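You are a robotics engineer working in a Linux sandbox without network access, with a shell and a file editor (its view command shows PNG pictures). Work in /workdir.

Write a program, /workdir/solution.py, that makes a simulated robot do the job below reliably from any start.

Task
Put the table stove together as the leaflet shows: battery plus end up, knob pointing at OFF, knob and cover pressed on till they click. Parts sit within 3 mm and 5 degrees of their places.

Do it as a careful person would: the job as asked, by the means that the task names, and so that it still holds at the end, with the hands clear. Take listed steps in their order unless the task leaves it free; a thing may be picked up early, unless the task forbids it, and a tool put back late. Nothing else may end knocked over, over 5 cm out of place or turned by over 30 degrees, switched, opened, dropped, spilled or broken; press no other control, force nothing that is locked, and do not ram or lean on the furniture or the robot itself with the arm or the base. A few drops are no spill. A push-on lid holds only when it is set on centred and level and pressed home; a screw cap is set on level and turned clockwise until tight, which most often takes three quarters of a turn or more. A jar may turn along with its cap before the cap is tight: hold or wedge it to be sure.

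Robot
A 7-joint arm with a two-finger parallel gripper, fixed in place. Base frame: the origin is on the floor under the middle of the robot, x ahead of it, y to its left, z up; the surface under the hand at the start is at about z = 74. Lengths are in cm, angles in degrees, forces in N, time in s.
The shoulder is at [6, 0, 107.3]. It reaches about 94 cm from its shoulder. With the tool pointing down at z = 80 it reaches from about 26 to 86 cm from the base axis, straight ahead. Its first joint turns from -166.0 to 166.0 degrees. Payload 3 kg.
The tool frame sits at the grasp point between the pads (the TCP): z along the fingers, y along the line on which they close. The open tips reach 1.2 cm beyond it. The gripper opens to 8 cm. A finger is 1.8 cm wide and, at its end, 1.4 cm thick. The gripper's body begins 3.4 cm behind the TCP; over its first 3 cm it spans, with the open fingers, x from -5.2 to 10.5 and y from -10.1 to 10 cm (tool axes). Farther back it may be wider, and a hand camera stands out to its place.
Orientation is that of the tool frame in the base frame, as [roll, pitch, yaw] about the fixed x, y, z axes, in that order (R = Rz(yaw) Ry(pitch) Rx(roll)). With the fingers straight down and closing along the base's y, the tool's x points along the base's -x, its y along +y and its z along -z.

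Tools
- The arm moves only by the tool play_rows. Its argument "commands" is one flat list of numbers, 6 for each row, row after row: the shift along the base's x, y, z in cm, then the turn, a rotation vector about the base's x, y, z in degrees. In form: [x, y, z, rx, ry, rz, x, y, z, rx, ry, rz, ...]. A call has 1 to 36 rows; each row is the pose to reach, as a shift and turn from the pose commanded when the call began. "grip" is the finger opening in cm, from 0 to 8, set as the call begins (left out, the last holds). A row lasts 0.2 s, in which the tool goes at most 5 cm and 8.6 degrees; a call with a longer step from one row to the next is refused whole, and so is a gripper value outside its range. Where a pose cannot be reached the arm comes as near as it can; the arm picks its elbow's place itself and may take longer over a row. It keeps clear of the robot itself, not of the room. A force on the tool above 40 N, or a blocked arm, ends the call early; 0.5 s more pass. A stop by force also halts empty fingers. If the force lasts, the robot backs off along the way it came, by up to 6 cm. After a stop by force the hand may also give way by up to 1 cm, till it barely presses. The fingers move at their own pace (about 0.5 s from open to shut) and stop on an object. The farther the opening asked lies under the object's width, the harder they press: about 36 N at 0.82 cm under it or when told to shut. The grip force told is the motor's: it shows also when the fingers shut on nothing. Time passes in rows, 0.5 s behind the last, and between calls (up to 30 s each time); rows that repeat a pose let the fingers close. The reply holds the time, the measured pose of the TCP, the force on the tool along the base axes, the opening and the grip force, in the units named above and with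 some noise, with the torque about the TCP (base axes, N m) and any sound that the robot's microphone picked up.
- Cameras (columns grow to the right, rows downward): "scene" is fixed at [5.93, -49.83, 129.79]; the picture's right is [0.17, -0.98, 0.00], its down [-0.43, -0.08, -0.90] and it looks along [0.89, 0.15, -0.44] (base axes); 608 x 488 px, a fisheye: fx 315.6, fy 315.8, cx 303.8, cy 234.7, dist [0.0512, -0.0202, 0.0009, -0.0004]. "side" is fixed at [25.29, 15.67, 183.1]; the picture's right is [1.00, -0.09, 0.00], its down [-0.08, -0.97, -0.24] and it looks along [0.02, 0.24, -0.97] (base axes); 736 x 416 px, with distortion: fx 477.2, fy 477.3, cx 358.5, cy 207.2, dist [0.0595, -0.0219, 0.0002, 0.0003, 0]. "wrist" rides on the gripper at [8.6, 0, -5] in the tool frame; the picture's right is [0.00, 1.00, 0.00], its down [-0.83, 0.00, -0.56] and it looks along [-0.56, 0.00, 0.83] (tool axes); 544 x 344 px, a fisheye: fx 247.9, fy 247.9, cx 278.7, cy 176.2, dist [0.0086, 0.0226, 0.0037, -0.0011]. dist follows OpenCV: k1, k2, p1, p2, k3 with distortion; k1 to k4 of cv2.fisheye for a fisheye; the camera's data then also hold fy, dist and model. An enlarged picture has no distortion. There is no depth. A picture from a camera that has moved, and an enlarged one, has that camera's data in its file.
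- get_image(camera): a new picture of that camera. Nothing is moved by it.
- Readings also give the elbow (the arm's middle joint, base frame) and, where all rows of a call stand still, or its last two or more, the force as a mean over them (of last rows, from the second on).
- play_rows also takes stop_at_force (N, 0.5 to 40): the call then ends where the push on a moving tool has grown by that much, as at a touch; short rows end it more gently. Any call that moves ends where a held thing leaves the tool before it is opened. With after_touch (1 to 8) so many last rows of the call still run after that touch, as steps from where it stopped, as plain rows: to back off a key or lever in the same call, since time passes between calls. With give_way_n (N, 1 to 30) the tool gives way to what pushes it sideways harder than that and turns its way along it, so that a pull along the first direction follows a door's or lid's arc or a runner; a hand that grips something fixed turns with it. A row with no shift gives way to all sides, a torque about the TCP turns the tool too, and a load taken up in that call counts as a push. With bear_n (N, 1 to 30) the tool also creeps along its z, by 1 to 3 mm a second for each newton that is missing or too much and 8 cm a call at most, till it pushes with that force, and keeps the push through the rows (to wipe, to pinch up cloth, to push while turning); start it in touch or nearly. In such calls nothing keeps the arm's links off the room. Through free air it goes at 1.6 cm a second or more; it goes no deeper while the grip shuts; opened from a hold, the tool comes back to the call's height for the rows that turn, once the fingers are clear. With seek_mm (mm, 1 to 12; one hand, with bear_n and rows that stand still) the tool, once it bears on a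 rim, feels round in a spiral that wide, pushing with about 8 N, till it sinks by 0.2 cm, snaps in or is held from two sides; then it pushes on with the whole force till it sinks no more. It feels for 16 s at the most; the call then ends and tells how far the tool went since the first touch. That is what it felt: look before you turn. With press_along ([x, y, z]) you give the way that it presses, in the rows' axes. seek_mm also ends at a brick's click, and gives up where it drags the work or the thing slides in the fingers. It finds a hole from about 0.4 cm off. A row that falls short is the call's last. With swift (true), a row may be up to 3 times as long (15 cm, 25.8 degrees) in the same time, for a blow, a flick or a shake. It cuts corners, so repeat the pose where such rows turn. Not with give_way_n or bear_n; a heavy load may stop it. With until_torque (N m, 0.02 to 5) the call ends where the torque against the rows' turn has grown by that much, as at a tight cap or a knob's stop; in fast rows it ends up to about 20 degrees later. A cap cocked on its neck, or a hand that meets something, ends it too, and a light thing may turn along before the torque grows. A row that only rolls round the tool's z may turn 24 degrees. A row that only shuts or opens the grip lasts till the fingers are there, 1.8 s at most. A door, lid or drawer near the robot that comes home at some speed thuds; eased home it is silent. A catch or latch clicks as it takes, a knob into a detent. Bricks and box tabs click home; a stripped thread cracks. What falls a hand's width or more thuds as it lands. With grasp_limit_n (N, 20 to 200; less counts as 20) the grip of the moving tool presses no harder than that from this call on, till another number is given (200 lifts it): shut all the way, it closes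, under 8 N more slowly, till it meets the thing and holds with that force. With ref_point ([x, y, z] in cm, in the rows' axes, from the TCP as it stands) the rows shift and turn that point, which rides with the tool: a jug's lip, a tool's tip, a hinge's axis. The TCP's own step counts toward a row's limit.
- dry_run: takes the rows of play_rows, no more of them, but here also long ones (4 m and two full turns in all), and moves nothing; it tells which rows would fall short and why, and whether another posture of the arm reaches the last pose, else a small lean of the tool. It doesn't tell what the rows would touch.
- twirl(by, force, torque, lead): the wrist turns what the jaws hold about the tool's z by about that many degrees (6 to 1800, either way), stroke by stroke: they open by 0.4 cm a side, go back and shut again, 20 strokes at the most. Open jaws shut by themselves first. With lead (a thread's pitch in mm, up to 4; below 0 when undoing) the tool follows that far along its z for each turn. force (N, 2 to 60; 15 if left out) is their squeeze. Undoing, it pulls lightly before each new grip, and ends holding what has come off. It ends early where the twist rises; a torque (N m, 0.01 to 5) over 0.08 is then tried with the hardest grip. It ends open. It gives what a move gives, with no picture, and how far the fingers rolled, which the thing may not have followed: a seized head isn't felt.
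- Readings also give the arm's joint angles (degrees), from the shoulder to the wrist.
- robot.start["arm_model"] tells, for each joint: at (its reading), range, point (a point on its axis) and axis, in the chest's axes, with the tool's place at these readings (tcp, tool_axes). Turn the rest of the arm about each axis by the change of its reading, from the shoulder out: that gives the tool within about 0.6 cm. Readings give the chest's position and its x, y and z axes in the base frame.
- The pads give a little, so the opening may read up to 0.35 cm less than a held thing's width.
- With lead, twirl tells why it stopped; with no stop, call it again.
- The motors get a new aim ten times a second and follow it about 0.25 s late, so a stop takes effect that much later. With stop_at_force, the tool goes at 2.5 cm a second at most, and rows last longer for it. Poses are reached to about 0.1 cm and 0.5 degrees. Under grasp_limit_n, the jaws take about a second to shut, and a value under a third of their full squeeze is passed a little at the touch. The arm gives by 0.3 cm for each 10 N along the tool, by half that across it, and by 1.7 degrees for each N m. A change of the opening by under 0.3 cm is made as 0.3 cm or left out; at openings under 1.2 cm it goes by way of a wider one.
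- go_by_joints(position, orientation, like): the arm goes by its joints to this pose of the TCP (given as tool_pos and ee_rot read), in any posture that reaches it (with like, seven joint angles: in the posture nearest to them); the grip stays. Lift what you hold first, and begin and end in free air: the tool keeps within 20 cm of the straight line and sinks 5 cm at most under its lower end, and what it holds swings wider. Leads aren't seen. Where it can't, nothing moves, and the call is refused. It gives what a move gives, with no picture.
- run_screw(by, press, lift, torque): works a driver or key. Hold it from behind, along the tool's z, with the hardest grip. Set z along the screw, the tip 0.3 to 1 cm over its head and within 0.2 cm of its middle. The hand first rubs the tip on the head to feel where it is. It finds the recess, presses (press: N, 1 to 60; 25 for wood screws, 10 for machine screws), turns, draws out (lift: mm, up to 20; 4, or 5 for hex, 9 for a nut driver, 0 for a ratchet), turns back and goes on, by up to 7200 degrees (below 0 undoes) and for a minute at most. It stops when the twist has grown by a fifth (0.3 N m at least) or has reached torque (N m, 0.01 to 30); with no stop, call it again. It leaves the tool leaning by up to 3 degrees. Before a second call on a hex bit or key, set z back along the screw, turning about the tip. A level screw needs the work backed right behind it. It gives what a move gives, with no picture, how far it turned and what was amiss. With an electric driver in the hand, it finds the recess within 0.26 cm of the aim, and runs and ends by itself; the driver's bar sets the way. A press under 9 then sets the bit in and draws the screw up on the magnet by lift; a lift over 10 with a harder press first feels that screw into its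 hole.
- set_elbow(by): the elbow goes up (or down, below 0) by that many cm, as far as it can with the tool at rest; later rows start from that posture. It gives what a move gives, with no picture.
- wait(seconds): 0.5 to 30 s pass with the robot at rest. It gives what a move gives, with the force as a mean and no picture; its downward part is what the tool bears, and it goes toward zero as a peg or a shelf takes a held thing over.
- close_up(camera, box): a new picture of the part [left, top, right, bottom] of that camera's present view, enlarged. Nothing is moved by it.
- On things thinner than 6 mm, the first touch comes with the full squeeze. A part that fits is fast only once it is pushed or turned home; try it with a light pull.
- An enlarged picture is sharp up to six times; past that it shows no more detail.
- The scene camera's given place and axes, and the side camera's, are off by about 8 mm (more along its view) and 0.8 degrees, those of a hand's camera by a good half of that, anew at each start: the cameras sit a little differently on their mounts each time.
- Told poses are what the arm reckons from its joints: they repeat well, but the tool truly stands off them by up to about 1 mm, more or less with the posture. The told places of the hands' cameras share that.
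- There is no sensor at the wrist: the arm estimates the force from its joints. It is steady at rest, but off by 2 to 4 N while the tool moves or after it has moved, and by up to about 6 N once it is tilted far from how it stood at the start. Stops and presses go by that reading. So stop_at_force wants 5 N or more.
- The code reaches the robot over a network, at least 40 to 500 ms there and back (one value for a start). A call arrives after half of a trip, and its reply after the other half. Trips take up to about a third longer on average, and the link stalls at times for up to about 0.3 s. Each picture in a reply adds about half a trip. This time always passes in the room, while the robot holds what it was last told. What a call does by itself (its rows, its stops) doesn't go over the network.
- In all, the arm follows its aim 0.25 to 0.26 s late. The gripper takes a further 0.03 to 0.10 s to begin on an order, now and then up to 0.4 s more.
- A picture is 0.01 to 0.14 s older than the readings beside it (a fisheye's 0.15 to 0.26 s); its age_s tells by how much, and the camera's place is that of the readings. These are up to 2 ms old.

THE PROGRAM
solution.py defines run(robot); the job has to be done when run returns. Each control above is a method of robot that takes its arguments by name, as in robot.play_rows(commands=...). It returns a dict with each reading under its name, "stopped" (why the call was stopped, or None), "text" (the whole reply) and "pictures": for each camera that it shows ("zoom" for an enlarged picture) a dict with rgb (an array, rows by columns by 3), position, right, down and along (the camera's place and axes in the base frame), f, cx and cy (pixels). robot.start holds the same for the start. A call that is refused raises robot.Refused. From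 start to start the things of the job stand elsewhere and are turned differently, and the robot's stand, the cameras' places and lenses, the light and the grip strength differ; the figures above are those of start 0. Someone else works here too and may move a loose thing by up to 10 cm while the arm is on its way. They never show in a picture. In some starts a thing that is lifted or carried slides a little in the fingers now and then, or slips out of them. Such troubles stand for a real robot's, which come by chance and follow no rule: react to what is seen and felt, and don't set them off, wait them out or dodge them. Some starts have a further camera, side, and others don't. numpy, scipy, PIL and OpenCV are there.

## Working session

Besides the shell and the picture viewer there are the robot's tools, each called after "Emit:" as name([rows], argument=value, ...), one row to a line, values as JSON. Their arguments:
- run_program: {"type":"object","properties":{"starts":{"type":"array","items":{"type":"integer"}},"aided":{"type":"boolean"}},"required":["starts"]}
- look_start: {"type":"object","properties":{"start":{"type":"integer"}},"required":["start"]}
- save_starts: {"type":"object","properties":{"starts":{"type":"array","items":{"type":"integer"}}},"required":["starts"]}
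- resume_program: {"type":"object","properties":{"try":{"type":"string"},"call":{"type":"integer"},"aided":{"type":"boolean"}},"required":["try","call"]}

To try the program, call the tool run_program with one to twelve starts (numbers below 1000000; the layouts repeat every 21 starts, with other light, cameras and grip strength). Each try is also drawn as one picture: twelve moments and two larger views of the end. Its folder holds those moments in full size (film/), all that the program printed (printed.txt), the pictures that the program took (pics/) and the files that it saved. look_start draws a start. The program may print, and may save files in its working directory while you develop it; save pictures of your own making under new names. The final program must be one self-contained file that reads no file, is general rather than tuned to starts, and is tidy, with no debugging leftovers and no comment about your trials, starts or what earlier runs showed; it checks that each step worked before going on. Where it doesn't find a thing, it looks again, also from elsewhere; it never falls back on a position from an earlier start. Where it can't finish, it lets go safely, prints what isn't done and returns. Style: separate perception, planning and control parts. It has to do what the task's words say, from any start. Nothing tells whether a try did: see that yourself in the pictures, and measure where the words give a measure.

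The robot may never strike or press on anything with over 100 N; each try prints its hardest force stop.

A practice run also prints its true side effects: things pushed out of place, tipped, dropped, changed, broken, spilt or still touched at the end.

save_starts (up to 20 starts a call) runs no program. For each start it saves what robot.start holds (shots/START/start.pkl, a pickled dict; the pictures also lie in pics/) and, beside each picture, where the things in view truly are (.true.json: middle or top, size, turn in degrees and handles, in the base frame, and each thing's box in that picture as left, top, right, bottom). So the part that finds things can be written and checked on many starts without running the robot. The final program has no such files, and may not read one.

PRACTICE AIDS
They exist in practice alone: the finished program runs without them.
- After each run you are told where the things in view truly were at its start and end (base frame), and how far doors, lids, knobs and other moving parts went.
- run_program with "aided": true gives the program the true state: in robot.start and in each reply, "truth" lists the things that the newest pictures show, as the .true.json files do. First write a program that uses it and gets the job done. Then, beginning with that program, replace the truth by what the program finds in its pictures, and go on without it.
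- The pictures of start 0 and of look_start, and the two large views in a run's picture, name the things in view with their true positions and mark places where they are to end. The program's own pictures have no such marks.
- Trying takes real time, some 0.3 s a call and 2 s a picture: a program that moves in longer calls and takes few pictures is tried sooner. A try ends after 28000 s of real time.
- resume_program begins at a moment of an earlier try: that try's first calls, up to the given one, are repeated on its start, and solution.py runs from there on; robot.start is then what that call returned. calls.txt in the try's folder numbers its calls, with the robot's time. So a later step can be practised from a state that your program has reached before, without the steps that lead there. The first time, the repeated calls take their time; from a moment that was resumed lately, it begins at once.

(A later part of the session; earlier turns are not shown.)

```bash
cd /workdir; cat dev/src/00_head.py dev/src/20_models.py dev/src/30_vision.py dev/src/45_camera.py; cat dev/x_debug.py
```

```text
"""Puts the table stove together as its leaflet shows.

Lengths are in cm, angles in degrees and forces in N. The parts of the program are: geometry
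and the shapes of the things, perception (the hand camera alone), planning, control, and the job.
"""

from contextlib import suppress
from dataclasses import dataclass, field, replace
from functools import cached_property, lru_cache
from itertools import product

import cv2
import numpy as np
from numpy.linalg import inv as inverse, norm
from scipy.optimize import least_squares
from scipy.spatial import ConvexHull, KDTree
from scipy.spatial.transform import Rotation


# ======================================================================================
# The shapes of the things and of the hand
# ======================================================================================

TABLE = 74.0
PLATE = 5.0
BOARD = 1.0
SPARK_SOCKET, PROBE_SOCKET = (-1.763, 3.315, 0), (1.763, 3.315, 0)
WELL, STEM = (14.72, 5.81, 0), (14.72, -5.81, 0)
SLOTS = [frame(turn=Z * angle) @ frame(X * 9.62, Z * 180) for angle in (45, 135, 225, 315)]
HOLDERS = [frame((-4.815, y, BOARD)) for y in (-7.5, -2.5, 2.5, 7.5)]


def socket(outer, mouth, bore, floor, top, at=(0, 0, 0)):
    return Lathe([(bore, floor), (outer, floor), (outer, top), (mouth, top), (bore, top - mouth + bore)], at)


def slot(height, pose):
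    return block((-1.66, 1.66), (-0.7, 0.7), (0, height), pose)


def turned(*outline):
    return [Lathe(outline)]


def leaflet_shape():
    sheet = frame((0, -9.7, 0.4), X * 59)
    columns, rows = np.linspace(-20.1, 20.1, 5), np.linspace(0.8, 27.1, 4)
    lines = [((x, rows[0], 0), (x, rows[-1], 0)) for x in (-21, *columns, 21)]
    lines += [((-20.1, y, 0), (20.1, y, 0)) for y in (0, *rows)]
    easel = Prism([(-9.65, 0), (9.65, 0), (6.1, 26.5), (-9.65, 0.4)], (-21, 21), frame(turn=Z * 90))
    return Shape("leaflet", "white", [Wires(apply(sheet, lines))], [easel])


# The stove's frame lies on its plate under the burner, x towards the knob, y the way of OFF.
BURNER_BASE = Shape("burner base", "black", [
    Lathe([(0, 0), (4.6, 0), (4.6, 0.15), (4.4, 0.4), (0, 0.4)]),
    socket(1.7, 1.33, 1.14, 0.4, 2.0),
])
STOVE = Shape("stove", "grey", [
    block((-11.5, 18.5), (-11, 11), (-4.2, 0)),
    *BURNER_BASE.solids,
    socket(0.68, 0.475, 0.345, 0.4, 1.8, SPARK_SOCKET),
    socket(0.68, 0.475, 0.345, 0.4, 1.8, PROBE_SOCKET),
    Lathe([(1.72, 0), (2.1, 0), (2.1, 1.28), (2.026, 1.405), (1.856, 1.405), (1.72, 1.21)], WELL),
    Lathe([(0, 0), (0.9, 0), (0.9, 0.19), (0.3, 0.19), (0.3, 1.14), (0.2, 1.295), (0, 1.295)], STEM),
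    *(slot(1.58, pose) for pose in SLOTS),
], [block((7.1, 8.5), (11, 13.6), (-3, -1))])
STAND = Shape("parts stand", "wood", [
    block((-7.5, 7.5), (-10, 10), (0, BOARD)),
    socket(0.876, 0.5, 0.36, BOARD, 2.26, (5.23, -6, 0)),
    socket(0.876, 0.5, 0.36, BOARD, 2.26, (5.23, 0, 0)),
    socket(1.1, 0.74, 0.6, BOARD, 1.85, (5.23, 6, 0)),
    *(slot(1.4, pose) for pose in HOLDERS),
])
LEAFLET = leaflet_shape()

IGNITER = Shape("igniter", "white", turned(
    (0, 0), (0.2, 0), (0.3, 0.105), (0.3, 1.41), (0.6, 1.41), (0.6, 3.35), (0.575, 3.44), (0.4, 3.7),
    (0.12, 3.7), (0.12, 4.5), (0, 4.5)))
PROBE = Shape("flame probe", "copper", turned(
    (0, 0), (0.2, 0), (0.3, 0.105), (0.3, 1.41), (0.6, 1.41), (0.6, 3.35), (0.575, 3.44), (0.4, 3.7),
    (0.3, 3.7), (0.3, 4.38), (0.1, 4.8), (0, 4.8)))
HEAD = Shape("burner head", "grey", turned(
    (0, 0), (0.94, 0), (1.075, 0.125), (1.075, 1.6), (1.8, 1.6), (2.7, 2.095), (2.7, 3.4), (1.4, 3.4),
    (1.4, 4.45), (1.25, 4.6), (0.72, 4.6), (0.596, 4.477), (0.596, 3.4), (0, 3.4)))
PAN = Shape("drip pan", "blue", turned(
    (4.73, 0), (7.0, 0), (7.445, 0.6), (7.445, 2), (7.14, 2), (7.14, 0.6), (7.04, 0.3), (4.69, 0.3)))
RING = Shape("flame ring", "brass", turned((1.46, 0.15), (1.6, 0), (2.9, 0), (2.9, 1.0), (2.6, 1.3), (1.46, 1.3)))
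CAP = Shape("centre cap", "brass", turned(
    (0, 0), (0.45, 0), (0.525, 0.08), (0.525, 1.19), (1.2, 1.19), (1.2, 2.07), (0.6, 2.3), (0, 2.35)))
FIN = Shape("support fin", "black", [Cutout(
    [(1.2, 5.6), (5.4, 6.5), (5.4, 7.2), (1.2, 7.4), (-0.6, 7.4), (-1.2, 6.8), (-1.2, 0), (1.2, 0)], 0.5, 0.05)])
BATTERY = Shape("battery", "red", turned(
    (0, 0), (1.55, 0), (1.65, 0.1), (1.65, 5.9), (1.55, 6.0), (0.45, 6.0), (0.45, 6.15), (0, 6.15)))
COVER = Shape("battery cover", "black", turned(
    (2.15, 0.15), (2.29, 0), (2.5, 0), (2.5, 2.7), (2.3, 2.9), (0, 2.9), (0, 2.55), (2.15, 2.55)))
KNOB = Shape("knob", "black", [
    Lathe([(0, 0), (2, 0), (2, 1.2), (0, 1.2)]),
    Cutout(rectangle((-2, 2), (0.8, 2.8)), 1.08, 0.2),
    block((0.4, 1.71), (-0.16, 0.16), (2.8, 2.84)),
], [block((-1.9, 1.9), (-0.44, 0.44), (1.2, 2.7))])

# The ways in which each part may be tipped when it rests on something flat.
TIPS = {shape: np.outer(leans, X) for shape, leans in {
    IGNITER: (0, 90), PROBE: (0, 90), HEAD: (0, 50.5, 90, 140, 180), PAN: (0,), RING: (0, 90, 180),
    CAP: (0, 59, 90, 159, 180), BATTERY: (0, 90, 180), COVER: (0, 90, 180), KNOB: (0, 131, -131, 180),
}.items()}
TIPS[FIN] = np.vstack([np.outer((90, -90), X), np.outer((0, 57, -90, 180), Y)])

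# Where the weight of each part acts.
WEIGHTS = {
    IGNITER: Z * 2.3, PROBE: Z * 2.4, HEAD: Z * 2.55, PAN: Z * 0.6, RING: Z * 0.63,
    CAP: Z * 1.5, FIN: X * 0.7 + Z * 4.3, BATTERY: Z * 3.0, COVER: Z * 1.75, KNOB: Z * 1.35,
}


def is_round(shape):
    return all(isinstance(solid, Lathe) for solid in shape.solids)


def resting(shape, tip):
    """The pose of a tipped shape that lies on the plane z = 0 with its middle over the origin."""
    pose = frame(turn=tip) @ frame(-shape.middle)
    return raised(pose, -apply(pose, shape.skin(0.2))[:, 2].min())


@lru_cache(maxsize=64)
def hand_boxes(opening):
    """Boxes round the hand as (x, y, z) ranges in the tool's frame, the two fingertips first."""
    half = opening / 2
    fingers = [((-0.9, 0.9), (half, half + 1.45), (-0.7, 1.2)), ((-1.1, 1.1), (half + 0.3, half + 2.65), (-3.4, -0.7))]
    return np.array([(x, sorted(np.multiply(y, side)), z) for x, y, z in fingers for side in (1, -1)] + [
        ((-2.1, 2.1), (-10.2, 10.2), (-5.0, -3.4)),
        ((-3.2, 3.2), (-11.5, 11.5), (-15, -5.0)),
        ((-5.3, 0), (-1.7, 1.7), (-9, -4.9)),
        ((7.2, 10.8), (-2.2, 2.2), (-9, -4.6)),
        ((0, 8), (-2.2, 2.2), (-11, -7)),
        ((-5, 5), (-5, 5), (-22, -10.5)),
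    ])


@lru_cache(maxsize=64)
def hand_corners(opening):
    return np.array([lattice(*box) for box in hand_boxes(opening)])


@lru_cache(maxsize=64)
def hand_skin(opening):
    return np.vstack([block(*box).skin(1.5) for box in hand_boxes(opening)])


@lru_cache(maxsize=64)
def hand_shape(opening):
    """What the hand hides; the outline of a held part still shows between the pads."""
    return Shape("hand", "grey", [block(*box) for box in hand_boxes(opening + 0.15)[:5]])


def pad_shape(opening):
    """The sharp edges of the finger pads."""
    near, far, upper, lower = 0.88, -0.88, -0.56, 0.985
    lines = np.array([
        ((near, 0, upper), (near, 0.95, upper)), ((near, 0.05, lower), (near, 0.97, lower)),
        ((near, 0.97, upper), (near, 1.0, lower)), ((far, 0.1, upper), (far, 0.85, upper)),
        ((near, 0.87, upper), (far, 0.87, upper))]) + Y * opening / 2
    return Shape("pads", "black", [Wires(lines), Wires(lines * (1, -1, 1))])


# ======================================================================================
# Perception, part 1: pictures and the fitting of shapes to their edges
# ======================================================================================


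def sample(image, pixels):
    """Bilinear look-up at an array of pixel positions."""
    flat = pixels.reshape(-1, 2).astype(np.float32)
    padded = np.pad(flat, ((0, -len(flat) % 1024), (0, 0))).reshape(-1, 1024, 2)
    if not len(flat):
        return np.zeros(pixels.shape[:-1] + image.shape[2:], image.dtype)
    values = cv2.remap(image, padded, None, cv2.INTER_LINEAR)
    return values.reshape(-1, *image.shape[2:])[:len(flat)].reshape(pixels.shape[:-1] + image.shape[2:])


class View:
    """A distortion-free picture with the state of the hand that took it."""

    def __init__(self, picture, tool, opening, mount):
        self.bytes = np.asarray(picture["rgb"], np.uint8)[..., :3]
        self.focal = float(picture["f"])
        self.centre = np.float32([picture["cx"], picture["cy"]]) - 0.5
        self.size = np.array(self.bytes.shape[1::-1])
        self.tool, self.opening = tool, opening
        self.tints, self.outlines, self.fresh = None, {}, (None, None)
        self.set_mount(mount)

    def set_mount(self, mount):
        self.pose = self.tool @ mount
        self.eye = self.pose[:3, 3]
        self.from_base = inverse(self.pose)

    def flatten(self, points):
        """Pixels of points given in the camera's frame."""
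        return points[..., :2] / np.maximum(points[..., 2:], 1e-3) * self.focal + self.centre

    def pixels(self, points):
        return self.flatten(apply(self.from_base, points))

    def within(self, pixels, margin=4):
        return ((pixels >= margin) & (pixels <= self.size - 1 - margin)).all(-1)

    def on_level(self, pixels, height):
        """Where the rays through pixels meet a level plane."""
        flat = (np.asarray(pixels, float) - self.centre) / self.focal
        rays = flat @ self.pose[:3, :2].T + self.pose[:3, 2]
        return self.eye + rays * (height - self.eye[2]) / np.minimum(rays[..., 2:], -1e-3)

    @cached_property
    def rgb(self):
        return cv2.GaussianBlur(self.bytes.astype(np.float32), (0, 0), 0.8)

    @cached_property
    def slopes(self):
        """The colour gradients in linear light, and for each pixel the gradient that counts as faint."""
        light = cv2.GaussianBlur((self.bytes / np.float32(255) + 0.05) ** 2.4, (0, 0), 0.8)
        across = cv2.Sobel(light, cv2.CV_32F, 1, 0, scale=255 / 8)
        down = cv2.Sobel(light, cv2.CV_32F, 0, 1, scale=255 / 8)
        gain = 2.4 * light.mean(2) ** (1.4 / 2.4)
        grain = np.median((norm(across, axis=2) / gain)[::4, ::4])
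        return across, down, np.float32(gain * (0.25 + 1.2 * grain + 0.006 * self.rgb.mean(2)))

    @cached_property
    def directions(self):
        """For each pixel the doubled angle of its edge, as a vector that fades with the edge."""
        across, down, faint = self.slopes
        xx, yy, xy = (across * across).sum(2), (down * down).sum(2), (across * down).sum(2)
        return np.dstack([xx - yy, 2 * xy]) / (xx + yy + (2 * faint) ** 2)[..., None]

    @cached_property
    def hand(self):
        return Thing(hand_shape(round(self.opening, 2)), self.tool)

    def sees(self, points, screens):
        """Which points lie in the picture and are hidden by none of the things in screens."""
        seen = self.within(self.pixels(points))
        for screen in screens:
            seen[seen] = ~screen.hides(points[seen], self.eye)
        return seen

    def scale(self, point):
        """Pixels for each cm at a point."""
        return self.focal / max(apply(self.from_base, point)[2], 1.0)

    def normals(self, points, tangents):
        """The unit normals, in the picture, of edges through these points."""
        return unit(self.pixels(points + 0.01 * tangents) - self.pixels(points))[:, ::-1] * (1, -1)


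def doubled(normals):
    """Vectors with twice the angle, as in View.directions."""
    across, down = normals[..., 0], normals[..., 1]
    return np.stack([across * across - down * down, 2 * across * down], -1)


class Sighting:
    """The edges of a thing that one view should show, and their matches in the picture."""

    def __init__(self, view, thing, screens):
        step = min(5 / view.scale(thing.middle), thing.shape.reach / 12)
        points, tangents = thing.shape.edges(apply(inverse(thing.pose), view.eye), step)
        seen = view.sees(apply(thing.pose, points), screens)
        self.view, self.points, self.tangents = view, points[seen], tangents[seen]
        self.share = seen.sum() / max(len(seen), 1)
        self.dark_inside = isinstance(thing.shape.solids[0], Cutout)

    def outline(self, pose):
        """Pixels and unit normals of the edge points."""
        points = apply(pose, self.points)
        return self.view.pixels(points), self.view.normals(points, self.tangents @ pose[:3, :3].T)

    def match(self, pose, reach):
        """Looks for up to three edges of the picture within reach pixels of each edge point."""
        pixels, self.normals = self.outline(pose)
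        steps = np.arange(-reach - 1, reach + 2)
        nx, ny = self.normals.T[:, :, None, None]
        line = pixels[:, None] + self.normals[:, None] * steps[:, None]
        beside = self.normals[:, None, ::-1] * (1.5, -1.5)
        band = np.stack([line - beside, line, line + beside])
        across, down, faint = (sample(image, band).mean(0) for image in self.view.slopes)
        rise = across * nx + down * ny
        size = norm(np.minimum(rise, 0) if self.dark_inside else rise, axis=2)
        square = size > 2 * norm(across * ny - down * nx, axis=2)
        strength = (size / np.maximum(faint, 1e-3) * square * self.view.within(line))[:, 1:-1]
        before, here, after = size[:, :-2], size[:, 1:-1], size[:, 2:]
        strength = strength * (here >= before) * (here > after) * (strength > 1)
        offsets = steps[1:-1] + 0.5 * (after - before) / np.maximum(2 * here - before - after, 1e-6)
        best = np.argsort(-strength, axis=1)[:, :3]
        strength = np.take_along_axis(strength, best, 1)
        self.trust = strength / (strength + 2) * np.minimum(1, 5 * strength / (strength[:, :1] + 1e-6)) ** 2
        offsets = np.take_along_axis(offsets, best, 1) * (strength > 0)
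        self.targets = (pixels * self.normals).sum(1, keepdims=True) + offsets

    def places(self, pose):
        """Where the edge points lie along their normals."""
        return (self.view.flatten(apply(self.view.from_base @ pose, self.points)) * self.normals).sum(1)

    def pulls(self, pose, slack):
        """For each edge point the way to its likely match, in pixels, and a weight."""
        gaps = self.targets - self.places(pose)[:, None]
        odds = self.trust * np.exp(-0.5 * (gaps / slack) ** 2)
        total = odds.sum(1)
        return (odds * gaps).sum(1) / (total + 1e-9), total / (total + 0.25)

    def agrees(self, pose, slack=1.2):
        """Which edge points have an edge of the picture right beside them."""
        return ((abs(self.targets - self.places(pose)[:, None]) < slack) & (self.trust > 0.1)).any(1)


def adjust(sightings, poses_of, spread, reaches=(8, 3)):
    """Finds the small numbers, each known to about its spread, that lay the shapes on their edges.

    poses_of(numbers) gives the pose of each sighting's shape. Returns the numbers.
    """
    spread = np.asarray(spread, float)
    numbers = np.zeros(len(spread))
    for reach in reaches:
        poses = poses_of(numbers)
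        for sighting, pose in zip(sightings, poses):
            sighting.match(pose, reach)
        trials = [poses] + [poses_of(numbers + change) for change in np.diag(spread) * 1e-3]
        places = np.array([np.concatenate([s.places(p) for s, p in zip(sightings, t)]) for t in trials])
        effect = (places[1:] - places[0]) * 1e3
        for slack in np.geomspace(reach / 2, reach / 5, 6):
            pulls = [s.pulls(p, slack) for s, p in zip(sightings, poses_of(numbers))]
            gaps, weights = (np.concatenate(part) for part in zip(*pulls))
            weighted = effect * weights / (4 * slack) ** 2
            step = np.linalg.solve(weighted @ effect.T + np.eye(len(spread)), weighted @ gaps - numbers / spread)
            numbers = numbers + step * spread
    return numbers


# ======================================================================================
# Perception, part 3: the hand camera
# ======================================================================================


def told_mount(picture, tool):
    camera = frame(picture["position"])
    axes = np.array([picture[name] for name in ("right", "down", "along")]).T
    camera[:3, :3] = Rotation.from_matrix(axes).as_matrix()
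    return inverse(tool) @ camera


def overlaid(views):
    """The mean of views of the same box: the hand stays sharp in it while the room fades."""
    first = views[0]
    picture = dict(zip(("cx", "cy"), first.centre + 0.5), f=first.focal, rgb=np.mean([v.bytes for v in views], 0))
    return View(picture, first.tool, first.opening, inverse(first.tool) @ first.pose)


def mount_from_pads(view):
    """The camera's place on the hand, changed so that each finger pad shows where it is."""
    mount, points, pixels = inverse(view.tool) @ view.pose, [], []
    poses = np.array([shifted(view.tool, view.pose[:3, :2] @ shift) for shift in lattice(*[span(1.8, 0.05)] * 2)])
    for pad in pad_shape(view.opening).solids:
        sighting = Sighting(view, Thing(Shape("pad", "black", [pad]), view.tool), [])
        points.append(sighting.points.mean(0))
        pixels.append(view.pixels(apply(best_pose([sighting], poses, 0.1), points[-1])))

    def misses(numbers):
        shown = view.flatten(apply(inverse(mount @ frame(numbers[:3], numbers[3:])), points))
        return np.concatenate([(shown - pixels).ravel(), numbers])

    numbers = least_squares(misses, np.zeros(6)).x
    return mount @ frame(numbers[:3], numbers[3:])


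def calibrate(pad_view, views, stove, reaches):
    """Fits the camera's place on the hand to the finger pads and to the stove seen from many sides."""
    mount, pose = inverse(pad_view.tool) @ pad_view.pose, stove.pose
    sightings = sightings_of(views, stove, [])
    _, stops = np.unique([sighting.view.tool[:3, 3] for sighting in sightings], axis=0, return_inverse=True)
    pads = [Sighting(pad_view, Thing(pad_shape(pad_view.opening), pad_view.tool), [])] * 4

    def solution(numbers):
        return frame(numbers[:3], numbers[3:6]) @ mount, pose @ frame(numbers[6:9], Z * numbers[9])

    def poses_of(numbers):
        new_mount, new_pose = solution(numbers)
        play = [frame(error[:3], error[3:]) for error in numbers[10:].reshape(-1, 6)]
        poses = [sighting.view.pose @ inverse(sighting.view.tool @ play[stop] @ new_mount) @ new_pose
                 for sighting, stop in zip(sightings, stops)]
        return poses + [pad_view.pose @ inverse(new_mount)] * len(pads)

    spread = [0.03] * 3 + [0.8] * 3 + [0.5, 0.5, 0.1, 1] + [0.04] * 6 * (stops.max() + 1)
    mount, stove.pose = solution(adjust(sightings + pads, poses_of, spread, reaches))
    for view in [pad_view, *views]:
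        view.set_mount(mount)
    return mount


class Camera:
    """Takes enlarged pictures with the hand camera."""

    def __init__(self, robot, arm):
        picture = robot.start["pictures"]["wrist"]
        self.robot, self.arm = robot, arm
        self.focal, self.centre = picture["f"], np.array([picture["cx"], picture["cy"]])
        self.size = np.array(np.shape(picture["rgb"])[1::-1])
        self.mount = told_mount(picture, arm.tool)
        self.whole = self.box(0, -4, 37)

    def box(self, across, down, half):
        """The part of the fisheye's picture round a direction; all three are angles."""
        half = min(np.radians(half) * self.focal, self.size.min() / 2)
        middle = np.clip(self.centre + np.radians([across, down]) * self.focal, half, self.size - half)
        return np.round([*(middle - half), *(middle + half)]).tolist()

    def box_round(self, points, margin):
        inner = apply(inverse(self.arm.tool @ self.mount), np.atleast_2d(points))
        angles = unit(inner[:, :2]) * np.degrees(np.arccos(unit(inner)[:, 2:]))
        room = np.degrees(np.arctan(margin / norm(inner, axis=1).mean()))
        low, high = np.clip([angles.min(0) - room, angles.max(0) + room], -40, 40)
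        return self.box(*(low + high) / 2, np.clip((high - low).max() / 2, 6, 37))

    def take(self, *boxes):
        """Views of the boxes; they are taken again if the arm has crept meanwhile."""
        for _ in range(4):
            tool = self.arm.tool
            pictures = [self.robot.close_up(camera="wrist", box=box)["pictures"]["zoom"] for box in boxes]
            self.arm.wait()
            if is_near(tool, self.arm.tool, 0.03, 0.08):
                break
        return [View(picture, self.arm.tool, self.arm.opening, self.mount) for picture in pictures]




# ---- development only ----
import sys as _sys, time as _time, os as _os, pickle as _pickle
np.set_printoptions(precision=2, suppress=True, linewidth=200)
_log = open('trace.txt', 'w', buffering=1); _N = [0, 0]; _print = print
def print(*a): _print(*a, file=_log); (str(a[0]).startswith((' ', 'Trying')) or _print(*a))
class _Rob:
    def __init__(s, r): s.r = r; s.start = dict(r.start, pictures=r.get_image(camera='wrist')['pictures']) if _RESUME else r.start; s.Refused = r.Refused; s.truth = []
    def __getattr__(s, n):
        def f(**k):
            _save()
            r = getattr(s.r, n)(**k); _N[0] += 1
            if r.get('truth'): s.truth = r['truth']
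            if n in ('play_rows', 'set_elbow', 'go_by_joints') or (n == 'wait' and any('sound' in x or 'heard' in x for x in r)):
                o = {a: b for a, b in k.items() if a != 'commands'}
                ex = {a: b for a, b in r.items() if a not in ('t', 'tool_pos', 'ee_rot', 'force', 'wrist_torque', 'gripper_width', 'grip_force', 'joint angles', 'elbow', 'chest position', 'chest axes', 'text', 'pictures', 'truth') and b and 'mean' not in a and 'joints allow' not in a and 'stopped in' not in a and 'so far' not in a}
                if 'stopped' in ex: ex['stopped'] = ex['stopped'].replace('the force on the tool changed by as much as was asked', 'FORCE').replace("the commanded pose now lies on the row's line, as far along as the tool got", 'LINE').replace('stopped in ', '')
                print(f" > {_N[0]} t={r['t']:.0f} n={len(k.get('commands', [])) // 6}", o or '', np.array(r['tool_pos']), 'F', np.round(r['force'], 1), 'w', r['gripper_width'], r['grip_force'], ex or '', *(('J', np.round(r['joint angles']).astype(int)) if abs(r['joint angles'][2]) > 25 else ()))
            return r
        return f
def _overlay(views, thing, screens):
    _os.makedirs('ov', exist_ok=True)
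    for k, s in enumerate(sightings_of(views, thing, screens)):
        im = (255 * (s.view.bytes[..., ::-1] / 255) ** .7).astype(np.uint8).copy(); s.match(thing.pose, 3)
        for u, o in zip(s.outline(thing.pose)[0], s.agrees(thing.pose)): cv2.circle(im, tuple(np.round(u * 8).astype(int).tolist()), 8, (0, 255, 0) if o else (0, 0, 255), -1, cv2.LINE_AA, 3)
        cv2.imwrite(f'ov/{_N[0]:03d}_{k}.jpg', im)
def _truth(thing):
    tr = [t for t in _R[0].truth if t['name'].endswith(thing.shape.name)]
    mid = apply(thing.pose, (3.5, 1.3, -1.5)) if thing.shape is STOVE else thing.middle
    return mid, (min(tr, key=lambda t: norm(mid - t['centre'])) if tr else None)
def _pack(views): return [dict(png=cv2.imencode('.png', v.bytes)[1], f=v.focal, cx=v.centre[0] + .5, cy=v.centre[1] + .5, tool=v.tool, opening=v.opening, mount=inverse(v.tool) @ v.pose) for v in views[:4]]
_find_part = find_part
def find_part(views, shape, places, guesses, world):
    t = _time.process_time(); F = _find_part(views, shape, places, guesses, world)
    print(f'  F {_N[0]} {shape.name} {_time.process_time() - t:.0f}s', *[f'{w:.2f} {t.middle.round(1)} {lean_of(t.pose):.0f};' for w, t in F[:4]], F and _truth(F[0][1])[1])
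    if F: _overlay(views, F[0][1], world.things)
    with open('looks.pkl', 'ab') as f: _pickle.dump(dict(n=_N[0], fn='find_part', name=shape.name, places=places, guesses=guesses, truth=_R[0].truth, table=(world.table.pose, world.table.half), found=[(w, t.pose) for w, t in F], screens=[(s.shape.name, s.pose) for s in world.things], views=_pack(views)), f)
    return F
def _spy(fn, only=None):
    def g(views, thing, screens, *a, **k):
        if _N[1] or _sys._getframe(1).f_code.co_name in ('hunt', 'settle'): return fn(views, thing, screens, *a, **k)
        _N[1] = 1; p = thing.pose; r = fn(views, thing, screens, *a, **k); _N[1] = 0; T = views[0].tool; who = _sys._getframe(1).f_code.co_name
        if who == 'check_surroundings' and r > .3 or who == 'on_seats' and fn.__name__ == 'track': return r
        mid, tr = _truth(thing)
        print(f"  L {_N[0]} {who} {thing.shape.name} {r:.2f}", (thing.pose - p)[:3, 3] @ T[:3, :3], (turn_between(p, thing.pose) @ T[:3, :3]).round(1), *(('err', mid - tr['centre'], 'yaw', tr['yaw'], 'tilt', tr['tilt'], round(lean_of(thing.pose), 1)) if tr else ()))
        _overlay(views[:2], thing, screens)
        with open('looks.pkl', 'ab') as f: _pickle.dump(dict(n=_N[0], fn=fn.__name__, name=thing.shape.name, before=p, after=thing.pose, args=a, r=r, truth=tr, screens=[(s.shape.name, s.pose) for s in screens],
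            who=who, views=_pack(views)), f)
        return r
    return g
track = _spy(track); fit = _spy(fit); _R = []; _run = run
def _timed(cls, name):
    fn = getattr(cls, name)
    def g(*a, **k):
        t = _time.process_time(); r = fn(*a, **k); t = _time.process_time() - t
        if name == 'grasp' and r:
            T = r[1] @ r[0].tool; print(f"  G {a[1].shape.name} cost {r[0].cost:.1f} w {r[0].width} open {r[2]:.1f} roll {a[0].kinematics.roll(T):.0f} pitch {np.degrees(np.arcsin(-T[2,0])):.0f} ({t:.1f}s)")
        elif t > 3: print(f'  T {name} {t:.1f}s')
        return r
    setattr(cls, name, g)
_timed(Planner, 'grasp'); _timed(Planner, 'way'); _timed(Scout, 'survey')
_J = []; _RESUME = None; _DROPS = {}
def _save():
    if not _J or not _J[0].world.table or len(_J[0].world.things) < 16: return
    j = _J[0]; w = j.world; ix = w.things.index
    with open('states.pkl', 'ab') as f: _pickle.dump(dict(n=_N[0], mount=j.scout.camera.mount, cam=(j.scout.camera.focal, j.scout.camera.centre, j.scout.camera.size), table=(w.table.pose, w.table.half), things=[(t.shape.name, t.pose) for t in w.things], doubtful=[ix(t) for t in w.doubtful], held=w.held and ix(w.held),
        fitted={STEPS.index(s): ix(p) for s, p in j.fitted.items()}, pressed=[ix(p) for p in j.pressed], measured=[ix(p) for p in j.scout.measured], aim=j.arm.aim, opening=j.arm.opening), f)
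_travel = Scout.travel; _dropped = set(); _rng = []
def travel(s, goal):
    part, arm = s.world.held, s.arm
    if part and part.shape in _DROPS and part not in _dropped:
        _dropped.add(part); _rng or _rng.append(np.random.default_rng(int(abs(s.camera.mount[0, 3]) * 1e6))); rng = _rng[0]
        if rng.random() < _DROPS[part.shape]:
            way = s.planner.route(arm.aim, goal, arm.opening); at = way[rng.integers(len(way))]
            at = raised(at @ frame(turn=(rng.uniform(-15, 15), rng.uniform(-25, 45), 0)), rng.uniform(0, 3)); s.planner.wary = False
            with suppress(Setback): _travel(s, at)
            print('  DROP', part.shape.name); s.world.held = None; arm.set_fingers(8); s.world.held = part; arm.set_fingers(0)
    _travel(s, goal)
Scout.travel = travel
_assemble = Job.assemble
def assemble(j):
    _J.append(j)
    if _RESUME:
        with open(f'/workdir/runs/{_RESUME[0]}/states.pkl', 'rb') as f:
            while (s := _pickle.load(f))['n'] != _RESUME[1]: pass
        names = {x.name: x for x in [STOVE, STAND, LEAFLET, *TIPS]}; w = j.world; _N[0] = s['n']
        w.table = Table(*s['table']); T = w.things = [Thing(names[n], p) for n, p in s['things']]; w.doubtful = [T[i] for i in s['doubtful']]; w.held = s['held'] and T[s['held']]
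        j.fitted = {STEPS[a]: T[b] for a, b in s['fitted'].items()}; j.pressed = {T[i] for i in s['pressed']}; j.scout.measured = {T[i] for i in s['measured']}; j.arm.aim = s['aim']; j.scout.camera.mount = s['mount']
        j.scout.survey = lambda: None; c = j.complete; j.complete = lambda step, part: step in j.fitted or c(step, part)
        for step in STEPS:
            if step not in j.fitted and (not c(step, next(t for t in w.without(*j.fitted.values()) if t.shape is step.shape)) or step is STEPS[-1]): j.review()
            if len(j.fitted) >= len(s['fitted']) + _RESUME[2]: break
    else: _assemble(j)
Job.assemble = assemble
def _verdict():
    j = _J[0]; r = _R[0]
    if not r.truth: return
    st = j.world.get(STOVE); j.scout.mind_posture(); j.scout.stand_at(j.planner.kinematics.azimuth(st.middle), 40); j.scout.camera.take(j.scout.camera.whole)
    t = next(t for t in r.truth if t['name'] == 'table stove'); bad = []; worst = 0
    P = shifted(st.pose, (t['centre'] - apply(st.pose, (3.5, 1.3, -1.5))))
    for step in STEPS:
        mid, tr = _truth(Thing(step.shape, P @ step.seat))
        if not tr: bad.append(step.shape.name + '?'); continue
        d = norm(mid - tr['centre']); a = max(tr['tilt'], 0 if is_round(step.shape) else abs((bearing((P @ step.seat)[:3, 0]) - tr['yaw'] + 45) % 90 - 45))
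        if d > .24 or a > 2.5: bad.append(f'{step.shape.name} {d:.2f} {a:.0f}')
    print('VERDICT', bad or 'ok')
def run(robot):
    _R.append(_Rob(robot))
    if _RESUME: _R[0].start = {**_pickle.load(open('/workdir/runs/010_start0/start.pkl', 'rb')), **_R[0].start}
    t = _time.time(); _run(_R[0]); _verdict(); print(f'real {_time.time() - t:.0f}s cpu {_time.process_time():.0f}s')
```

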